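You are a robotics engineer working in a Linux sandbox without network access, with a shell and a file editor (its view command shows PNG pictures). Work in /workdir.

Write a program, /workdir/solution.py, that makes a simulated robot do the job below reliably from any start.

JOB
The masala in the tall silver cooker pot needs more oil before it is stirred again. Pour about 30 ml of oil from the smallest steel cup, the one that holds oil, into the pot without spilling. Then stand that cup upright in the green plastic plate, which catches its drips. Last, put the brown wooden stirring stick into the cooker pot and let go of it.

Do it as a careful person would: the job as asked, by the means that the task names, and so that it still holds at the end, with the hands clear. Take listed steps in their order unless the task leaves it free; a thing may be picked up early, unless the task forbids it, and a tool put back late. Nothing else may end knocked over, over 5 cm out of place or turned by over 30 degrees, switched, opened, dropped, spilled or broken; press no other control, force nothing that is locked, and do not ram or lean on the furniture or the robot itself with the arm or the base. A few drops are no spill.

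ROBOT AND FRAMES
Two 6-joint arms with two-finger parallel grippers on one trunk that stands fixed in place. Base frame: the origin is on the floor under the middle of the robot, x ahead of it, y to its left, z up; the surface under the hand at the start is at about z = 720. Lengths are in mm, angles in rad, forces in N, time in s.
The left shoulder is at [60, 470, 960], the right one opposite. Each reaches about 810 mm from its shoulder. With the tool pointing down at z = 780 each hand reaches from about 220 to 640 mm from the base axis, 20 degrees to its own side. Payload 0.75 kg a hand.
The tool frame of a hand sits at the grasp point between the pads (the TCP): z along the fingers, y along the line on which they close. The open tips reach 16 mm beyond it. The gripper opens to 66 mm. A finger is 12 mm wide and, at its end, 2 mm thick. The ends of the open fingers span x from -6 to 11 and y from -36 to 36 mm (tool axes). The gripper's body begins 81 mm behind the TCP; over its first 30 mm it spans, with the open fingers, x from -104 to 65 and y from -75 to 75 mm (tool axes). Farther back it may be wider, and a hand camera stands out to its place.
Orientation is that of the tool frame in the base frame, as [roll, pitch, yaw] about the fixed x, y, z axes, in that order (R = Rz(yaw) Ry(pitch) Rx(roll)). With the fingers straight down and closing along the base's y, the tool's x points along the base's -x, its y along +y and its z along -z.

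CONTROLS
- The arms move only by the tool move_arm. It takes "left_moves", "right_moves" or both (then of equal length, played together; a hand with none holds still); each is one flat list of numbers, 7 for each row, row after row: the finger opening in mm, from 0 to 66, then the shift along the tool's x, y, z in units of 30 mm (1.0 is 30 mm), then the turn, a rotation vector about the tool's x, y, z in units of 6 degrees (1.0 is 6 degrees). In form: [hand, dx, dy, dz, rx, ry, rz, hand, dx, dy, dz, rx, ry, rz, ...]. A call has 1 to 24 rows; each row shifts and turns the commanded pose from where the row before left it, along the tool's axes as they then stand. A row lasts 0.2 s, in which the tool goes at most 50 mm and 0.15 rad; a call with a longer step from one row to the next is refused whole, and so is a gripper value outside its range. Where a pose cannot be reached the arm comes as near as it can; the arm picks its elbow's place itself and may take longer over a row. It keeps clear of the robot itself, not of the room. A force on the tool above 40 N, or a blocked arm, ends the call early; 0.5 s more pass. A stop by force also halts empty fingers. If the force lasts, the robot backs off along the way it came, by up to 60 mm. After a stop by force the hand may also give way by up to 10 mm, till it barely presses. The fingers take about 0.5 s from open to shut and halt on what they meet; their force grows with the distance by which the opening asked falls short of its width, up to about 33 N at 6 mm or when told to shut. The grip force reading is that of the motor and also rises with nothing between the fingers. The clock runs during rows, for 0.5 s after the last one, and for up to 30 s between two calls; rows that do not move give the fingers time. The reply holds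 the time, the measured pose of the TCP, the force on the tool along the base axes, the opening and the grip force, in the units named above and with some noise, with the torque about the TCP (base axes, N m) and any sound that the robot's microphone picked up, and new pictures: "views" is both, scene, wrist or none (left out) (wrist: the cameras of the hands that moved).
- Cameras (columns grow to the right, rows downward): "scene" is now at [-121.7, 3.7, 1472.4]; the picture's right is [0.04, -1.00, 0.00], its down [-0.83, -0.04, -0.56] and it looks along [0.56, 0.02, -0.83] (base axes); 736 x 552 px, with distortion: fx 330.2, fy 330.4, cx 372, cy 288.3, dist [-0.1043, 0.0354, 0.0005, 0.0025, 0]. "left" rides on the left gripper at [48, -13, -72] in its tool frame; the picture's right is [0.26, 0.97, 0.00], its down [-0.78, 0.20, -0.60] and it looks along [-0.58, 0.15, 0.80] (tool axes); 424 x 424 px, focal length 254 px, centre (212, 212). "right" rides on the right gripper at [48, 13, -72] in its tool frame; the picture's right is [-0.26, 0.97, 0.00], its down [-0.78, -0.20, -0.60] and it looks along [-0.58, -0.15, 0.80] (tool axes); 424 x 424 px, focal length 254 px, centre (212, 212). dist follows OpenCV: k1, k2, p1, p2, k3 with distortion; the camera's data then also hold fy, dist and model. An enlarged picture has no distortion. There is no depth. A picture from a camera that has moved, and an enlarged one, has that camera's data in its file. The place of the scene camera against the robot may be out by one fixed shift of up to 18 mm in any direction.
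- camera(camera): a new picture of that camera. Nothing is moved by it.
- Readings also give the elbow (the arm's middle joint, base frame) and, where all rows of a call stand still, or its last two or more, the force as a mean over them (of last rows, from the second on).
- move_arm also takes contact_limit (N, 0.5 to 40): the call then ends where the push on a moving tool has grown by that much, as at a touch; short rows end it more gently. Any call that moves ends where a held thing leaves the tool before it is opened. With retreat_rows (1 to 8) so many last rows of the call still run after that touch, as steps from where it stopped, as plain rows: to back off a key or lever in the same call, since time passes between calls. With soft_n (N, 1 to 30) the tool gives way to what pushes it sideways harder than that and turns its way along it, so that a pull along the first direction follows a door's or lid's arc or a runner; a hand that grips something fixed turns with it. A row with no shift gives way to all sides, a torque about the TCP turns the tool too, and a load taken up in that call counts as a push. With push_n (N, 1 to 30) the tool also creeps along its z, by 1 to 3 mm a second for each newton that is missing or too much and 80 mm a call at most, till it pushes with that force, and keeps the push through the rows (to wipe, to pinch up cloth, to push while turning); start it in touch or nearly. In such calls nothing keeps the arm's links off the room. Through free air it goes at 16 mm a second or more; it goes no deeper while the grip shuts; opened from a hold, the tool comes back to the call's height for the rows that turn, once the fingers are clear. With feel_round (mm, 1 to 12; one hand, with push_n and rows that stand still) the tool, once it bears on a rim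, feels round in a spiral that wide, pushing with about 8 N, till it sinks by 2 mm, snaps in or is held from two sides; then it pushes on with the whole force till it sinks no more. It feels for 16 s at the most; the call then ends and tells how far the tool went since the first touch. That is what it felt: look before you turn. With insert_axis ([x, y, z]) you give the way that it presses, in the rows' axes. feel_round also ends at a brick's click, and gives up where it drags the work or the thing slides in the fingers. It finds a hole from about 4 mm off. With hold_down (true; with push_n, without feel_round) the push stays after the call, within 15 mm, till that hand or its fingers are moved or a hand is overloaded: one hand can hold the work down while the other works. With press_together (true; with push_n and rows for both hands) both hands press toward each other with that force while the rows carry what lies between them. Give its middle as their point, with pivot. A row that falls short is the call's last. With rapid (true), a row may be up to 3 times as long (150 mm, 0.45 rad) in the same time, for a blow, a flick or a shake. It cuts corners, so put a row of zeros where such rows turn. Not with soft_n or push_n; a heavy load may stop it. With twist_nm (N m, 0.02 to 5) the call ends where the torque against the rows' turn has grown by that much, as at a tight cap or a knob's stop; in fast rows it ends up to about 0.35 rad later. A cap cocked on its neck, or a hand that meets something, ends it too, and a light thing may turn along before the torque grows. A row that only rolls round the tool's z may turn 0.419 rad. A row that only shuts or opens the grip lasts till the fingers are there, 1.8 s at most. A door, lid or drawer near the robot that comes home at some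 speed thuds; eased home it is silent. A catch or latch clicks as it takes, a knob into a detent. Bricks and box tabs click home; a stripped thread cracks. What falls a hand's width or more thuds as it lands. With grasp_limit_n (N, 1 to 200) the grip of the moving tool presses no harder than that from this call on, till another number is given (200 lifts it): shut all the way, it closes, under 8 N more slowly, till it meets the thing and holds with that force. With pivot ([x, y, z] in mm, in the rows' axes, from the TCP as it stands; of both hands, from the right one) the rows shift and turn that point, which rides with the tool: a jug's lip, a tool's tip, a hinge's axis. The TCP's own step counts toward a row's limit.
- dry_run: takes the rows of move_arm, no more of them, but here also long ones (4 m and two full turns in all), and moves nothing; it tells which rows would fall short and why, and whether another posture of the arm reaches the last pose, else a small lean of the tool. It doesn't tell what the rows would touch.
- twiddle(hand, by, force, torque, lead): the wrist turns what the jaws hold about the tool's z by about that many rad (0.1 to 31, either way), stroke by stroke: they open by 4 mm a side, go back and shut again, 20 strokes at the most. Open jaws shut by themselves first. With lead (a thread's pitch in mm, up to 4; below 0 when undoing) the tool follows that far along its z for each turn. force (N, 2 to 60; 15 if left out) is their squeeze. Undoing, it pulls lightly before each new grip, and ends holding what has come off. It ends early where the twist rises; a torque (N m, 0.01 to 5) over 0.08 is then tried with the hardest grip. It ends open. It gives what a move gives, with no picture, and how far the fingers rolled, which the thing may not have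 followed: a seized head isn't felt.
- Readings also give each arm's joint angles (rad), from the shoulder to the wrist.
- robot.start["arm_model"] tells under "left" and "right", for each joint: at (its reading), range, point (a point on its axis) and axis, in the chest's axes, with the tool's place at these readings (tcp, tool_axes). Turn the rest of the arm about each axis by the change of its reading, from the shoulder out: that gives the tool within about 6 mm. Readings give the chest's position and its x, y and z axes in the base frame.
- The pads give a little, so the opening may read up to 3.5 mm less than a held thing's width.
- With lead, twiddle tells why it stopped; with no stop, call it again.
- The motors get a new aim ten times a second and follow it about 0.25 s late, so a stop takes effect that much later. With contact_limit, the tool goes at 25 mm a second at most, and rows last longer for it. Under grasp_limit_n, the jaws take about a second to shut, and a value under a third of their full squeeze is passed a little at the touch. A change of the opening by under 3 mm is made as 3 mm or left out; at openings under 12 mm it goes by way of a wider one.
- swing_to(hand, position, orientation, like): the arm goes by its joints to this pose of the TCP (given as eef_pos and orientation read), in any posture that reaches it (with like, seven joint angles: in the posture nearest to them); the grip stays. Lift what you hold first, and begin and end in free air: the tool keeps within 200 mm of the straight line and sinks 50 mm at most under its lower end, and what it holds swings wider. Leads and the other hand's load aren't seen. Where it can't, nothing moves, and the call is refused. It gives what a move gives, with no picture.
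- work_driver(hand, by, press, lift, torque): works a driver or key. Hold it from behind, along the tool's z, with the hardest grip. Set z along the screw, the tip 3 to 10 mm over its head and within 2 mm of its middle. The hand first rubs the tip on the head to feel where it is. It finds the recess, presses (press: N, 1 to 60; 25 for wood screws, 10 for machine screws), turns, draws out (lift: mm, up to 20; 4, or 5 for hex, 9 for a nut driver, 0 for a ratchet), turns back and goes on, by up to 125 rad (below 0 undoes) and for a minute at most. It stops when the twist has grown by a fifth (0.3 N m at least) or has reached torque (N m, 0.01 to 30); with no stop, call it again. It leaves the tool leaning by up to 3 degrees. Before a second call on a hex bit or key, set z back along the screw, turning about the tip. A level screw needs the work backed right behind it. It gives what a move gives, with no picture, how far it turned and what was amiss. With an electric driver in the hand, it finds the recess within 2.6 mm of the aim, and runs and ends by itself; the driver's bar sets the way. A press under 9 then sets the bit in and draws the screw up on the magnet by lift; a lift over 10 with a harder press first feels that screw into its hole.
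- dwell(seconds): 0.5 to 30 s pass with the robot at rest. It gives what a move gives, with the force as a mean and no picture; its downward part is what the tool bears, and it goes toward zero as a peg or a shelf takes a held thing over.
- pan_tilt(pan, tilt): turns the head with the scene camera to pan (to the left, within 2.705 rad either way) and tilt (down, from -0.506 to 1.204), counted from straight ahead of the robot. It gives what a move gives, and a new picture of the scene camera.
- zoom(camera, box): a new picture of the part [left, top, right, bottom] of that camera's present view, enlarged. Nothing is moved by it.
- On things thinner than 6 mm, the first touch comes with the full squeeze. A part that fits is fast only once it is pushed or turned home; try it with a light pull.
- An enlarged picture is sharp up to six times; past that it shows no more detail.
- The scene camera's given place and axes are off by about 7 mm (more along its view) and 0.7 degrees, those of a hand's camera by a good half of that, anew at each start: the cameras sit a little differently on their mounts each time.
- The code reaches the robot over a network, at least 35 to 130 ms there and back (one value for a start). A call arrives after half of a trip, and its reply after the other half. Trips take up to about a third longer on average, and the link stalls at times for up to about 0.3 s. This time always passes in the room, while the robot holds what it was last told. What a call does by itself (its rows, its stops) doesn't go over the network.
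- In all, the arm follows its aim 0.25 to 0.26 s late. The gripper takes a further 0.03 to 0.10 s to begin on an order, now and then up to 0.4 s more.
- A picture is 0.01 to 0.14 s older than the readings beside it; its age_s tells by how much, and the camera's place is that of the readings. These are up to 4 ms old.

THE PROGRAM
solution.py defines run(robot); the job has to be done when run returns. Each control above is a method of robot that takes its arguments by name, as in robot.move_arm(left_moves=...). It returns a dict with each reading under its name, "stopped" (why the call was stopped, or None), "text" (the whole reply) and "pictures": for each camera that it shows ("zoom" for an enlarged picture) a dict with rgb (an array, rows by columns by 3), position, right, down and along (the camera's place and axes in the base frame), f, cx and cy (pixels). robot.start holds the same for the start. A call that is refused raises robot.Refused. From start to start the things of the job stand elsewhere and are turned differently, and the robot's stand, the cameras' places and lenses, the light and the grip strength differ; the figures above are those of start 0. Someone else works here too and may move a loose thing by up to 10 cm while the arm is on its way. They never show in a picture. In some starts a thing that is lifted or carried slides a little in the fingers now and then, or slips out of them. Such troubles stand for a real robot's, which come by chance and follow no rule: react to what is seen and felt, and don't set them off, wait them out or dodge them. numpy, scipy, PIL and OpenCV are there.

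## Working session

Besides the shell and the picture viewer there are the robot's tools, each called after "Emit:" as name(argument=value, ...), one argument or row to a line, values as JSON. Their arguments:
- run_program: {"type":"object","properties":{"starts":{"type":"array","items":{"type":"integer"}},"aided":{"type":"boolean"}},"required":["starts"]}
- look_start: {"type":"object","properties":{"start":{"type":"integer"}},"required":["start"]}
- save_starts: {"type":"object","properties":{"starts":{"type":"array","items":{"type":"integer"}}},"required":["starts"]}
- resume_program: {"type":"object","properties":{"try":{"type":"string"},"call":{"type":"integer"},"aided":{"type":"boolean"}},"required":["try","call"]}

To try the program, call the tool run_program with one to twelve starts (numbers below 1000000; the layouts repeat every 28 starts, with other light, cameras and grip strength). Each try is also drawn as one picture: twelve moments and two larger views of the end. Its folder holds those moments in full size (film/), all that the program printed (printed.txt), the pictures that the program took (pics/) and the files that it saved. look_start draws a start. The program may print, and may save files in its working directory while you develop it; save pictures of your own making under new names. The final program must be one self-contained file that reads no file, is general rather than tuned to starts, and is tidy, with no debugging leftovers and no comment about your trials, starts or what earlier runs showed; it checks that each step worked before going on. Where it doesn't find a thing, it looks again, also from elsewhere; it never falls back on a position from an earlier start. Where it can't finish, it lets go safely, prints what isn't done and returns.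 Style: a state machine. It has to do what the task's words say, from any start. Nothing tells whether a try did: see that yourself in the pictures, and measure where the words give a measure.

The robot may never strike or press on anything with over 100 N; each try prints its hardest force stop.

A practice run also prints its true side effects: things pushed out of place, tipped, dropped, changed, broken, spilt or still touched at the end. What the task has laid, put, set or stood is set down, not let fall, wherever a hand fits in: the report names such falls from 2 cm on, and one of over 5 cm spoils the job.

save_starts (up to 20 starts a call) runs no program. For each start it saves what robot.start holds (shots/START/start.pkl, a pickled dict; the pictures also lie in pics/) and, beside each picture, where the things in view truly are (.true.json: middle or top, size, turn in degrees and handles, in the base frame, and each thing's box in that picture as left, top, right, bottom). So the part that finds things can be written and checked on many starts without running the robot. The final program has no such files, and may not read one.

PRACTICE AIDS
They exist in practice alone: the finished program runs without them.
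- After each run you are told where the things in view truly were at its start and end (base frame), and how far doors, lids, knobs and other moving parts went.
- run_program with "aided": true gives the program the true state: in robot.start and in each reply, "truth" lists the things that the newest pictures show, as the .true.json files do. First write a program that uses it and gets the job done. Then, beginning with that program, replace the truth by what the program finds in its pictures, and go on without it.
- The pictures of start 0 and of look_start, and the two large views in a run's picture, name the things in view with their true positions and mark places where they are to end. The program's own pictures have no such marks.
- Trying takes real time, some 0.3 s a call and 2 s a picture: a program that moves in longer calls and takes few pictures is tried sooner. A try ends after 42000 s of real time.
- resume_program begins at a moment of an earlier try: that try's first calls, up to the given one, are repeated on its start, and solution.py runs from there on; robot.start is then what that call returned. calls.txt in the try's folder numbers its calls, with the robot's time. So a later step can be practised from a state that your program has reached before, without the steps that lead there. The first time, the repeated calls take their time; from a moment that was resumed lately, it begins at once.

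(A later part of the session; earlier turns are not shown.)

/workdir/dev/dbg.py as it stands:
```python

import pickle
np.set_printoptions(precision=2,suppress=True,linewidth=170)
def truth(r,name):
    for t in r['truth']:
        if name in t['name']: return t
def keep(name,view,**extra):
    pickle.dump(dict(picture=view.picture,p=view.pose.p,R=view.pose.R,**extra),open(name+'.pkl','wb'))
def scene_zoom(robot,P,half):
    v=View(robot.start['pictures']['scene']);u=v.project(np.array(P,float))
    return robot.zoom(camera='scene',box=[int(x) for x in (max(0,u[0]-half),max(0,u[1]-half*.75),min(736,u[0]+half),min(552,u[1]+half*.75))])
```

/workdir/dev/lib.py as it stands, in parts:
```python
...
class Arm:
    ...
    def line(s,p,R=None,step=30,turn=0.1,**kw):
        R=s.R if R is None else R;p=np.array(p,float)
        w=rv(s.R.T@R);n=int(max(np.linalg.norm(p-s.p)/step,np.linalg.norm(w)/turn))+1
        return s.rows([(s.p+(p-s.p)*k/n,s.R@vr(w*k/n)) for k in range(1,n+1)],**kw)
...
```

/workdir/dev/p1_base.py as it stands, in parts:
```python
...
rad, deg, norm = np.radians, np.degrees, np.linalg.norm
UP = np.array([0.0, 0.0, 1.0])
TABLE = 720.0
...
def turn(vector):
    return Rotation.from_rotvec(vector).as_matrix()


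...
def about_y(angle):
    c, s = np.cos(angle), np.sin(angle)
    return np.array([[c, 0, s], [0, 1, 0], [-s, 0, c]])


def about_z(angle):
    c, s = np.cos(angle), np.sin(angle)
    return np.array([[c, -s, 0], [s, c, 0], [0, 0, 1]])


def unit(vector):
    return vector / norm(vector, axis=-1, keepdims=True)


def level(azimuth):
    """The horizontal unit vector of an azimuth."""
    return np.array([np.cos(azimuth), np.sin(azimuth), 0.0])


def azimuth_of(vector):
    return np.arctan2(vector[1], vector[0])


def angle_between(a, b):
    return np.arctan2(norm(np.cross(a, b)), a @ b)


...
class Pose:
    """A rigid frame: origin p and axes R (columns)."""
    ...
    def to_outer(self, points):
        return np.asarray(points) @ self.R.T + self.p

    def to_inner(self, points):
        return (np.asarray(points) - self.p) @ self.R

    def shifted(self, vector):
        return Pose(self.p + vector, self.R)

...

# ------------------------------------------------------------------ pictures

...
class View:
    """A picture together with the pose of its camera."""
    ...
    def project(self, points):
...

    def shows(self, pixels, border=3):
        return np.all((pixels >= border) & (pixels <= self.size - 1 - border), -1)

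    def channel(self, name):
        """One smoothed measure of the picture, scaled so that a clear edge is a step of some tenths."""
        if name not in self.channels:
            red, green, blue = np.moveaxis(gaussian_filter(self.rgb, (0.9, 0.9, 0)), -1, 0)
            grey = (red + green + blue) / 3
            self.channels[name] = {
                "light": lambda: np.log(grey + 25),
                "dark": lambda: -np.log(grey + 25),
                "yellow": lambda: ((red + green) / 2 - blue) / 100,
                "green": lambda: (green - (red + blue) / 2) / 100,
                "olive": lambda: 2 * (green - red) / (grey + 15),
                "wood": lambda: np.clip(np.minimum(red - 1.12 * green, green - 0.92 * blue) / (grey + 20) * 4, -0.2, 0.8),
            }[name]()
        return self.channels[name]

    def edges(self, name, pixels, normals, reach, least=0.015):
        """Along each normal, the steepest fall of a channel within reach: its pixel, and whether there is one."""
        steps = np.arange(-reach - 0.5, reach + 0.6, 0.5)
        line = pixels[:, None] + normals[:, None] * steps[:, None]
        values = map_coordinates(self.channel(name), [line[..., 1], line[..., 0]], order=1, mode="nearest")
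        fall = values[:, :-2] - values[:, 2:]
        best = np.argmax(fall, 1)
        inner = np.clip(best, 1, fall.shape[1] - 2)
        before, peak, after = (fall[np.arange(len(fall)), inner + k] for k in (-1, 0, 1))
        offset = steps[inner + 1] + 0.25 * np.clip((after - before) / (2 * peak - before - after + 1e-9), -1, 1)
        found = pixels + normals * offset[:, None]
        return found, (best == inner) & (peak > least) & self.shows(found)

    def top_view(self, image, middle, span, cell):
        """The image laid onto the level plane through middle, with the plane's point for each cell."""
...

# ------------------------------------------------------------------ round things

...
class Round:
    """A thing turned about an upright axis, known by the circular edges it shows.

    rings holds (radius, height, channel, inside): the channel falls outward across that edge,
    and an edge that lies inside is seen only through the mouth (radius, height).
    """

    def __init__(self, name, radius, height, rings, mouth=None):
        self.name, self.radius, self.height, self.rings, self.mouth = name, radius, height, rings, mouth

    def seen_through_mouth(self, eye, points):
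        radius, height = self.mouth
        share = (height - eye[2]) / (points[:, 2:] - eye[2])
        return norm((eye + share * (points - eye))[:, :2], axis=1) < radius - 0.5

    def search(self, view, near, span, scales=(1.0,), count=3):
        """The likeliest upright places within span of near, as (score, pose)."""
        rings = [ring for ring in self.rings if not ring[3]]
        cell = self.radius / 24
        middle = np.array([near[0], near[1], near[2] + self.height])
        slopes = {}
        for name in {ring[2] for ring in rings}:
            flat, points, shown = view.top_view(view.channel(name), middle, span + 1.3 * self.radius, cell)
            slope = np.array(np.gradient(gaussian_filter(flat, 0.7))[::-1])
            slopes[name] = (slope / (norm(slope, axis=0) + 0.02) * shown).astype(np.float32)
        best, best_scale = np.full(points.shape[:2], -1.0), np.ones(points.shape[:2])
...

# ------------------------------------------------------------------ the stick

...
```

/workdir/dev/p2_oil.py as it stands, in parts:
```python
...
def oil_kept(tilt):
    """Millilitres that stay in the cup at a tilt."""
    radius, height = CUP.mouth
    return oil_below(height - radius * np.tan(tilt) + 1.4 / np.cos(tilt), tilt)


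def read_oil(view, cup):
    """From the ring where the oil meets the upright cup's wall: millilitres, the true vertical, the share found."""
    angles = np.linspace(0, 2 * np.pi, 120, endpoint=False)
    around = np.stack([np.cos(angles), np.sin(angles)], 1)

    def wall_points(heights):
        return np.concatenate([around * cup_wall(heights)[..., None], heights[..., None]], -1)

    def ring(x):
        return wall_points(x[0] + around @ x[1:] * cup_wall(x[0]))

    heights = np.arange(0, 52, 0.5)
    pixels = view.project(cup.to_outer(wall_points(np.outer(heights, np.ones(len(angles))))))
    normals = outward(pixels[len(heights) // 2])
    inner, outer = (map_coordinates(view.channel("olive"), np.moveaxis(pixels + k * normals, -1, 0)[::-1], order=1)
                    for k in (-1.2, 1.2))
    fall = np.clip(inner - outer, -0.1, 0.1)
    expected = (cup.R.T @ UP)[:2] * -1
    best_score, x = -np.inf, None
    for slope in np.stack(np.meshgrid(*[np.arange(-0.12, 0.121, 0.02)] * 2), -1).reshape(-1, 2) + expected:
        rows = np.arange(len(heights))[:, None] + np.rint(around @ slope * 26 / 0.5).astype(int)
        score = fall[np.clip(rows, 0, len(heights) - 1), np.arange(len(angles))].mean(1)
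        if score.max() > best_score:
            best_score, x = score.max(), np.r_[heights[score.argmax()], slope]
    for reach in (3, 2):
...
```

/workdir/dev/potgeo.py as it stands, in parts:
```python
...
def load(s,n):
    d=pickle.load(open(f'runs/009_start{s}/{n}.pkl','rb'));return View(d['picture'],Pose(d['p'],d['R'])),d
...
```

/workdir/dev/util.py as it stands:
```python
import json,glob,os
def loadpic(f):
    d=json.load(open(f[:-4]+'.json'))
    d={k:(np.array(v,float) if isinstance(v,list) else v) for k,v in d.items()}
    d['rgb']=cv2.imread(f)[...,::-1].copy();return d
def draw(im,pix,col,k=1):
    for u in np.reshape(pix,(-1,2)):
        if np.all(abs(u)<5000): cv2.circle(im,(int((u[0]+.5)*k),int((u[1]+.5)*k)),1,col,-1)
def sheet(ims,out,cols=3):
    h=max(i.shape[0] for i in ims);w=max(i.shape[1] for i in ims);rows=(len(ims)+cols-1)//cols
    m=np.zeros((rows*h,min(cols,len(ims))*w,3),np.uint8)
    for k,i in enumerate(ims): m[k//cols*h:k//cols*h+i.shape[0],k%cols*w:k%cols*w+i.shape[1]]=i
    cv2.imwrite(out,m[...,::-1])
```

```bash
cd /workdir; mkdir -p src; python3 - <<'EOF'
s=open('dev/p1_base.py').read()
def part(a,b=None):
    i=s.index('# '+'-'*66+' '+a); j=s.index('# '+'-'*66+' '+b) if b else len(s)
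    return s[i:j]
head='''"""Pour a measure of oil into the cooker pot, stand the cup in the plate, and put the stick into the pot.

The right arm handles the cup and the left arm the stick. Things are found with the scene camera and
approached with the hand cameras; the oil is gauged by its level in the cup. Units are mm, rad and ml.
"""

from collections import Counter
from enum import Enum, auto
from itertools import product

'''
open('src/a_geometry.py','w').write(head+s[:s.index('# '+'-'*66+' pictures')])
v=part('pictures','round things')
v=v.replace('''                "wood": lambda: np.clip(np.minimum(red - 1.12 * green, green - 0.92 * blue) / (grey + 20) * 4, -0.2, 0.8),
''','''                "red": lambda: (red - green) / 60,
                "brown": lambda: np.clip(10 * np.minimum(red - 1.12 * green, green - 0.92 * blue) / (grey + 20), 0, 1),
''')
v=v.replace('''    def shows(self''','''    def at_height(self, point, height):
        """Where the line of sight through a point meets a level."""
        return self.pose.p + (point - self.pose.p) * (height - self.pose.p[2]) / (point[2] - self.pose.p[2])

    def shows(self''')
v=v.replace('''    def edges(self''','''    def sample(self, name, pixels):
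        return map_coordinates(self.channel(name), [pixels[..., 1], pixels[..., 0]], order=1, mode="nearest")

    def edges(self''')
v=v.replace('''        line = pixels[:, None] + normals[:, None] * steps[:, None]
        values = map_coordinates(self.channel(name), [line[..., 1], line[..., 0]], order=1, mode="nearest")
''','''        values = self.sample(name, pixels[:, None] + normals[:, None] * steps[:, None])
''')
open('src/b_pictures.py','w').write(v)
open('src/c_round.py','w').write(part('round things','the stick'))
o=open('dev/p2_oil.py').read().lstrip('\n')
o=o.replace('''    inner, outer = (map_coordinates(view.channel("olive"), np.moveaxis(pixels + k * normals, -1, 0)[::-1], order=1)
                    for k in (-1.2, 1.2))
''','''    inner, outer = (view.sample("olive", pixels + k * normals) for k in (-1.2, 1.2))
''')
o=o.replace('''def read_oil(''','''def tilt_keeping(volume):
    """The tilt at which that many millilitres stay in the cup."""
    low, high = rad(5), rad(88)
    volume = np.clip(volume, oil_kept(high) + 0.01, oil_kept(low) - 0.01)
    return brentq(lambda tilt: oil_kept(tilt) - volume, low, high)


def read_oil(''')
open('src/e_oil.py','w').write(o+'\n\n')
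open('src/f_arm.py','w').write(part('arms'))
EOF
cat > src/d_stick.py <<'EOF'
# ------------------------------------------------------------------ the stick

class Stick:
    """The wooden stick. Its frame lies in its middle, x toward the handle's end, z up when it lies flat."""

    name, radius, thickness = "stirring stick", 100.0, 9.0
    lying = TABLE + thickness / 2
    FLAT, LOOSE, HELD = (40, 40, 30, 1e-3, 1e-3, 0.3), (30, 30, 4, 0.02, 0.02, 0.3), (10, 2, 3, 0.05, 0.1, 0.05)

    def __init__(self):
        x, across = np.linspace(-95, 95, 64), np.linspace(-0.25, 0.25, 8)
        sides = [np.stack([x, side * self.width(x) / 2, 0 * x], 1) for side in (-1, 1)]
        ends = [np.stack([0 * across + end, across * self.width(end), 0 * across], 1) for end in (-99.5, 99.5)]
        self.outline = np.vstack(sides + ends)
        self.facing = np.repeat([[0, -1, 0], [0, 1, 0], [-1, 0, 0], [1, 0, 0]], [len(p) for p in sides + ends], 0)

    @staticmethod
    def width(x):
        return np.interp(x, [-100, -50, -8, 100], [24, 24, 13, 16])

    def search(self, view, near, span, scales=(1.0,), count=3):
        """The likeliest flat poses within span of near, as (score, pose)."""
        cell = 2.5
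        middle = np.array([near[0], near[1], self.lying])
        flat, points, shown = view.top_view(view.channel("brown"), middle, span + 130, cell)
        x, y = np.meshgrid(*[np.arange(-48, 49) * cell] * 2)
        best = np.full(flat.shape, -1.0)
        shape = np.zeros(flat.shape + (2,))
        for scale, yaw in product(scales, rad(np.arange(0, 360, 4))):
            along, across = (x * np.cos(yaw) + y * np.sin(yaw)) / scale, (y * np.cos(yaw) - x * np.sin(yaw)) / scale
            outside = np.maximum(abs(along) - self.radius, abs(across) - self.width(along) / 2 - 2)
            body, border = outside < 0, (outside > 1) & (outside < 9)
            kernel = body / body.sum() - border / border.sum()
            score = cv2.filter2D(flat * shown, -1, kernel, borderType=cv2.BORDER_CONSTANT)
            shape[score > best] = scale, yaw
            best = np.maximum(best, score)
        best[norm(points - middle, axis=-1) > span] = -1
        found = []
        for _ in range(count):
            index = np.unravel_index(np.argmax(best), best.shape)
            scale, yaw = shape[index]
            found.append((best[index], Pose(view.pose.p + (points[index] - view.pose.p) / scale, about_z(yaw))))
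            best[norm(points - points[index], axis=-1) < self.radius] = -1
        return found

    def fit(self, view, pose, slack, reaches=(8, 4, 2.5)):
        """Fit the outline to the picture; slack says how far the pose may shift along and turn about its axes.

        Gives the pose and the share found of the outline in view.
        """
        eye = pose.to_inner(view.pose.p)
        turned_to_eye = np.sum((eye - self.outline) * self.facing, 1) > 0
        points = self.outline + np.outer(np.where(turned_to_eye, -1, 1), UP * np.sign(eye[2]) * (self.thickness / 2 - 1))
        x = np.zeros(6)

        def moved(x):
            return pose @ Pose(x[:3], turn(x[3:]))

        def seen(x, shift=0):
            return view.project(moved(x).to_outer(points + shift))

        for reach in reaches:
            pixels = seen(x)
            normals = unit(seen(x, np.cross(self.facing, UP)) - pixels + 1e-9)[:, ::-1] * [1, -1]
            normals *= np.sign(np.sum(normals * (seen(x, self.facing) - pixels), 1))[:, None]
            found, good = view.edges("red", pixels, normals, reach, least=0.03)

            def misses(x):
                return np.sum((seen(x) - found) * normals, 1)

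            x = least_squares(lambda x: np.r_[misses(x)[good], x / slack], x, loss="soft_l1", f_scale=reach / 5,
                              x_scale=slack, max_nfev=25).x
        return moved(x), np.sum(good & (abs(misses(x)) < 1.5)) / max(view.shows(seen(x)).sum(), 40)

    def recognise(self, view, guess):
        """The stick's pose on the counter, if it lies near the guess, either way round."""
        pose, share = max((self.fit(view, Pose(guess.p, guess.R @ about_z(half)), self.FLAT) for half in (0, np.pi)),
                          key=lambda result: result[1])
        log("stick recognise", pose.p, deg(azimuth_of(pose.R[:, 0])), share)  #DBG
        if share < 0.7 or abs(pose.p[2] - self.lying) > 70:
            return None
        return Pose(view.at_height(pose.p, self.lying), about_z(azimuth_of(pose.R[:, 0])))

    def in_pot(self, pot, azimuth, pitch, back=0.0, up=0.0):
        """The pose with the blade on the pot's floor and the handle raised toward azimuth, shifted back and up."""
        height = POT_FLOOR + self.radius * np.sin(pitch) + self.thickness / 2 * np.cos(pitch)
        return Pose(pot.p + back * level(azimuth) + (height + up) * UP, about_z(azimuth) @ about_y(-pitch))

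    def find_in_pot(self, view, pot):
        """The stick's pose if it is seen leaning in the pot."""
        spine = np.outer(np.linspace(-90, 90, 30), [1, 0, 0])
        flank = np.outer(self.width(spine[:, 0]) / 2 + 7, [0, 1, 0])

        def likeness(pose):
            middle, left, right = (view.sample("red", view.project(pose.to_outer(spine + k * flank))) for k in (0, -1, 1))
            return np.clip(middle - np.maximum(left, right), -0.3, 0.3).mean()

        guess = max((self.in_pot(pot, rad(azimuth), rad(pitch), back).shifted(aside * level(rad(azimuth + 90)))
                     for azimuth, (pitch, back), aside in product(range(0, 360, 4), ((24, 0), (32, 8), (48, 40)),
                                                                  range(-30, 31, 10))), key=likeness)
        pose, share = self.fit(view, guess, (20, 20, 10, 0.3, 0.1, 0.1), reaches=(10, 5, 2.5))
        log("stick in pot", likeness(guess), pose.p - pot.p, deg(np.arcsin(pose.R[2, 0])), share)  #DBG
        return pose if likeness(guess) > 0.1 and share > 0.4 else None


STICK = Stick()


EOF
python3 - <<'EOF'
s=open('/workdir/src/c_round.py').read()
s=s.replace('''    rings holds (radius, height, channel, inside): the channel falls outward across that edge,
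    and an edge that lies inside is seen only through the mouth (radius, height).
    """

    def __init__(self, name, radius, height, rings, mouth=None):
        self.name, self.radius, self.height, self.rings, self.mouth = name, radius, height, rings, mouth
''','''    rings holds (radius, height, channel, inside): the channel falls outward across that edge,
    and an edge that lies inside is seen only through the mouth (radius, height).
    least holds the share of each ring that a good picture shows; within the bore there is free room.
    """

    def __init__(self, name, radius, height, bore, rings, least, mouth=None):
        self.name, self.radius, self.height, self.bore = name, radius, height, bore
        self.rings, self.least, self.mouth = rings, least, mouth

    def distance(self, pose, points):
        """How far points are from the wall of the upright thing, at least."""
        local = points - pose.p
        radius = norm(local[..., :2], axis=-1)
        return np.maximum(np.maximum(radius - self.radius, self.bore - radius), local[..., 2] - self.height)
''')
i=s.index('\n\nCUP = ')
s=s[:i]+'''
    def recognise(self, view, guess):
        """The thing's place at the height of the guess, if it is seen near it."""
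        pose, shares = self.fit(view, guess, reaches=(10, 5, 2.5), lean=rad(3))
        log(self.name, "recognise", pose.p, deg(angle_between(pose.axis, UP)), shares)  #DBG
        if np.any(shares < self.least) or angle_between(pose.axis, UP) > rad(14) or abs(pose.p - guess.p)[2] > 70:
            return None
        return Pose(view.at_height(pose.to_outer(self.height * UP), guess.p[2] + self.height) - self.height * UP)


CUP = Round("oil cup", 33.0, 62.0, bore=-33.0, mouth=(28.96, 59.4), least=(0.35, 0.3, 0.0),
            rings=[(33.0, 62.0, "light", False), (28.96, 59.4, "dark", False), (22.44, 7.0, "yellow", True)])
POT = Round("cooker pot", 110.0, 135.0, bore=92.0, mouth=(95.3, 134.0), least=(0.15, 0.15, 0.4, 0.0),
            rings=[(110.0, 135.0, "light", False), (105.4, 135.0, "light", False), (95.3, 134.0, "dark", False),
                   (90.4, 8.0, "light", True)])
PLATE = Round("green plate", 80.0, 19.0, bore=50.0, least=(0.3,), rings=[(80.0, 18.0, "green", False)])
POT_FLOOR, PLATE_FLOOR = 7.0, 3.0


'''
open('/workdir/src/c_round.py','w').write(s)
EOF
cat > dev/load.py <<'EOF'
import glob as _g, pickle, json
def log(*a): print('   ',*a)
for _f in sorted(_g.glob('/workdir/src/[a-h]_*.py')): exec(compile(open(_f).read(),_f,'exec'))
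exec(open('/workdir/dev/dbg.py').read());exec(open('/workdir/dev/util.py').read())
EOF
cat > dev/det4.py <<'EOF'
exec(open('dev/load.py').read())
for s in (1,5,7,22):
  for n,kinds in (('zl',((STICK,'stirring'),(POT,'cooker'))),('zr',((CUP,'oil cup'),(PLATE,'green'),(POT,'cooker'))),('stick',((STICK,'stirring'),)),('pot',((POT,'cooker'),))):
    d=pickle.load(open(f'runs/009_start{s}/{n}.pkl','rb'));v=View(d['picture'],Pose(d['p'],d['R']))
    for k,name in kinds:
        t=np.array(truth(d,name)['centre'])
        print(s,n,k.name,t)
        for sc,g in k.search(v,[t[0],t[1],720],400 if n[0]=='z' else 120,count=2):
            r=k.recognise(v,g);print('      score %.2f'%sc,None if r is None else r.p-t)
EOF
python3 dev/det4.py
```

```text
1 zl stirring stick [365. 427. 724.]
    stick recognise [384.2  423.52 715.87] 118.49311470541853 1.0
      score 0.87 [13.48 -8.29  0.5 ]
    stick recognise [513.29 599.95 481.65] 119.39076219580494 0.5555555555555556
      score 0.41 None
1 zl cooker pot [453.  22. 788.]
    cooker pot recognise [453.65  15.29 731.54] 0.24444744406524682 [0.38 0.39 0.83 0.36]
      score 0.60 [ 11.17  -5.94 -68.  ]
    cooker pot recognise [483.69 194.63 750.98] 3.987390437864999 [0.19 0.14 0.12 0.06]
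      score 0.27 None
1 zr oil cup [ 542. -240.  751.]
    oil cup recognise [ 568.43 -250.52  705.79] 2.817361275340581 [0.91 0.72 0.06]
      score 0.74 [  9.57  -5.64 -31.  ]
    oil cup recognise [ 574.41 -144.93  743.94] 10.824083092758544 [0.48 0.32 0.12]
      score 0.31 [ 45.96  96.72 -31.  ]
1 zr green plate [ 372. -218.  729.]
    green plate recognise [ 385.5  -224.23  716.4 ] 0.19513500873004486 [1.]
      score 0.94 [10.99 -5.1  -9.  ]
    green plate recognise [ 201.14  -62.7  1162.16] 26.535552077220533 [0.14]
      score 0.20 None
1 zr cooker pot [453.  22. 788.]
    cooker pot recognise [453.26  15.17 731.77] 0.22101144337447126 [0.32 0.31 0.64 0.29]
      score 0.50 [ 11.12  -6.05 -68.  ]
    cooker pot recognise [ 675.37 -297.3   720.44] 2.8425866498380836 [0.4  0.04 0.   0.01]
      score 0.37 None
1 stick stirring stick [365. 427. 724.]
    stick recognise [374.88 434.77 697.42] 115.95983740334228 0.9444444444444444
      score 0.91 [-5.85  7.55  0.5 ]
    stick recognise [434.17 339.28 687.91] -56.74308736280655 0.3194444444444444
      score 0.43 None
1 pot cooker pot [453.  22. 788.]
    cooker pot recognise [454.04  27.65 721.  ] 1.7920905451886548 [0.34 0.51 0.84 0.94]
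      score 0.61 [ -0.84   1.73 -68.  ]
    cooker pot recognise [363.65  30.61 717.53] 5.543936008867081 [0.14 0.21 0.19 0.21]
      score 0.14 None
5 zl stirring stick [367. 385. 724.]
    stick recognise [369.23 407.35 722.59] 150.4813358341609 1.0
      score 0.87 [ 0.99 21.32  0.5 ]
    stick recognise [422.16 720.62 349.69] 148.37810861030823 0.4444444444444444
      score 0.42 None
5 zl cooker pot [337. 122. 788.]
    cooker pot recognise [324.2  136.65 738.11] 0.5517790286756542 [0.49 0.47 0.94 0.41]
      score 0.65 [ -0.45  17.85 -68.  ]
    cooker pot recognise [459.91 216.33 737.64] 1.3737834383155583 [0.23 0.2  0.06 0.08]
      score 0.25 None
5 zr oil cup [ 476. -291.  751.]
    oil cup recognise [ 481.95 -274.18  714.67] 2.0787420421358123 [1.   0.91 0.14]
      score 0.80 [ -0.81  18.25 -31.  ]
    oil cup recognise [ 513.9  -121.26  747.82] 8.879991607469817 [0.42 0.26 0.12]
      score 0.23 None
5 zr green plate [ 318. -179.  729.]
    green plate recognise [ 317.9  -161.13  719.41] 0.7691012208282184 [1.]
      score 0.94 [-0.58 17.78 -9.  ]
    green plate recognise [ 286.81  -72.55 1055.05] 21.183637844777614 [0.13]
      score 0.20 None
5 zr cooker pot [337. 122. 788.]
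    cooker pot recognise [329.29 138.39 732.33] 1.0760157863151742 [0.09 0.13 0.21 0.04]
      score 0.19 None
    cooker pot recognise [ 286.43 -140.77  706.55] 4.624277109231952 [0.06 0.08 0.09 0.01]
      score 0.19 None
5 stick stirring stick [367. 385. 724.]
    stick recognise [365.47 381.54 721.27] 152.1823815944783 1.0
      score 0.95 [-3.36 -3.12  0.5 ]
    stick recognise [460.75 326.7  715.58] -33.40267698696737 0.2847222222222222
      score 0.43 None
5 pot cooker pot [337. 122. 788.]
    cooker pot recognise [331.2  128.17 718.81] 2.2324076167190534 [0.32 0.34 0.82 0.89]
      score 0.63 [ -0.77   7.69 -68.  ]
    cooker pot recognise [325.97 235.49 724.81] 5.520655682848858 [0.11 0.13 0.04 0.1 ]
      score 0.15 None
7 zl stirring stick [549. 379. 724.]
    stick recognise [571.19 397.84 710.13] 87.1104268515665 1.0
      score 0.83 [ 9.22 11.36  0.5 ]
    stick recognise [859.8  651.41 397.63] 84.6392220097721 0.5972222222222222
      score 0.46 None
7 zl cooker pot [430.  50. 788.]
    cooker pot recognise [423.77  58.65 738.52] 0.8749033564877859 [0.49 0.5  0.91 0.38]
      score 0.65 [  8.88  11.86 -68.  ]
    cooker pot recognise [423.47 206.64 769.  ] 4.843112038053678 [0.19 0.22 0.06 0.08]
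      score 0.20 None
7 zr oil cup [ 484. -218.  751.]
    oil cup recognise [ 501.46 -210.09  715.92] 2.6026010889607516 [0.97 0.9  0.1 ]
      score 0.74 [ 10.98   8.92 -31.  ]
    oil cup recognise [ 517.23 -128.09  755.78] 8.776030618474246 [0.48 0.28 0.12]
      score 0.26 None
7 zr green plate [ 326. -197.  729.]
    green plate recognise [ 333.76 -186.95  722.97] 0.8887112279533909 [1.]
      score 0.94 [ 9.35  9.45 -9.  ]
    green plate recognise [ 308.39 -182.32  709.71] 11.259055500121189 [0.09]
      score 0.19 None
7 zr cooker pot [430.  50. 788.]
    cooker pot recognise [ 636.6  -293.97  708.09] 1.00381147082462 [0.7  0.   0.   0.01]
      score 0.46 None
    cooker pot recognise [423.14  58.89 739.11] 0.7554811699355074 [0.23 0.27 0.48 0.2 ]
      score 0.42 [  9.08  12.07 -68.  ]
7 stick stirring stick [549. 379. 724.]
    stick recognise [568.65 385.11 698.22] 95.91719682505307 0.9444444444444444
      score 0.85 [5.18 6.8  0.5 ]
    stick recognise [585.98 290.73 696.97] -75.46329750570682 0.2847222222222222
      score 0.39 None
7 pot cooker pot [430.  50. 788.]
    cooker pot recognise [417.78  27.39 727.2 ] 6.715110539510064 [0.36 0.36 0.82 0.89]
      score 0.37 [ -5.33  -9.72 -68.  ]
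    cooker pot recognise [483.54  15.57 722.25] 0.9359743737146435 [0.04 0.07 0.07 0.12]
      score 0.15 None
22 zl stirring stick [487. 548. 724.]
    stick recognise [474.92 545.91 703.71] 112.96674087105147 1.0
      score 0.76 [-28.08 -16.79   0.5 ]
    stick recognise [541.06 456.73 680.98] -63.02924342893354 0.3194444444444444
      score 0.40 None
22 zl cooker pot [362. 148. 788.]
    cooker pot recognise [338.06 138.14 718.66] 0.723070842761009 [0.48 0.49 0.92 0.41]
      score 0.79 [-23.3  -10.65 -68.  ]
    cooker pot recognise [423.77 190.01 738.02] 2.6742178721935606 [0.2  0.21 0.01 0.12]
      score 0.22 None
22 zr oil cup [ 473. -157.  751.]
    oil cup recognise [ 473.53 -165.96  687.71] 1.1178928713122376 [0.86 0.98 0.22]
      score 0.63 [-26.89  -1.04 -31.  ]
    oil cup recognise [625.54   7.6  782.2 ] 7.736148816723888 [0.48 0.48 0.  ]
      score 0.23 [226.39 156.24 -31.  ]
22 zr green plate [ 299. -122.  729.]
    green plate recognise [ 288.73 -129.17  701.1 ] 0.8189399315852797 [0.93]
      score 0.89 [-20.24  -4.04  -9.  ]
    green plate recognise [ 277.57 -106.94  709.98] 49.51713261822631 [0.1]
      score 0.17 None
22 zr cooker pot [362. 148. 788.]
    cooker pot recognise [520.44 -71.84 738.21] 1.7156715518450263 [0.19 0.21 0.12 0.06]
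      score 0.23 None
    cooker pot recognise [346.52 140.73 710.77] 1.0687561265596024 [0.14 0.1  0.21 0.02]
      score 0.19 None
22 stick stirring stick [487. 548. 724.]
    stick recognise [499.02 567.65 699.84] 104.05639229183006 0.8819444444444444
      score 0.79 [-0.86 14.18  0.5 ]
    stick recognise [468.59 669.89 708.37] -75.9737907777779 0.4305555555555556
      score 0.38 None
22 pot cooker pot [362. 148. 788.]
    cooker pot recognise [374.29 152.62 726.09] 5.340499655929512 [0.4  0.38 0.82 0.91]
      score 0.51 [  2.51  -3.74 -68.  ]
    cooker pot recognise [350.93 244.62 722.74] 0.4579400828481641 [0.06 0.09 0.12 0.14]
      score 0.14 None
```

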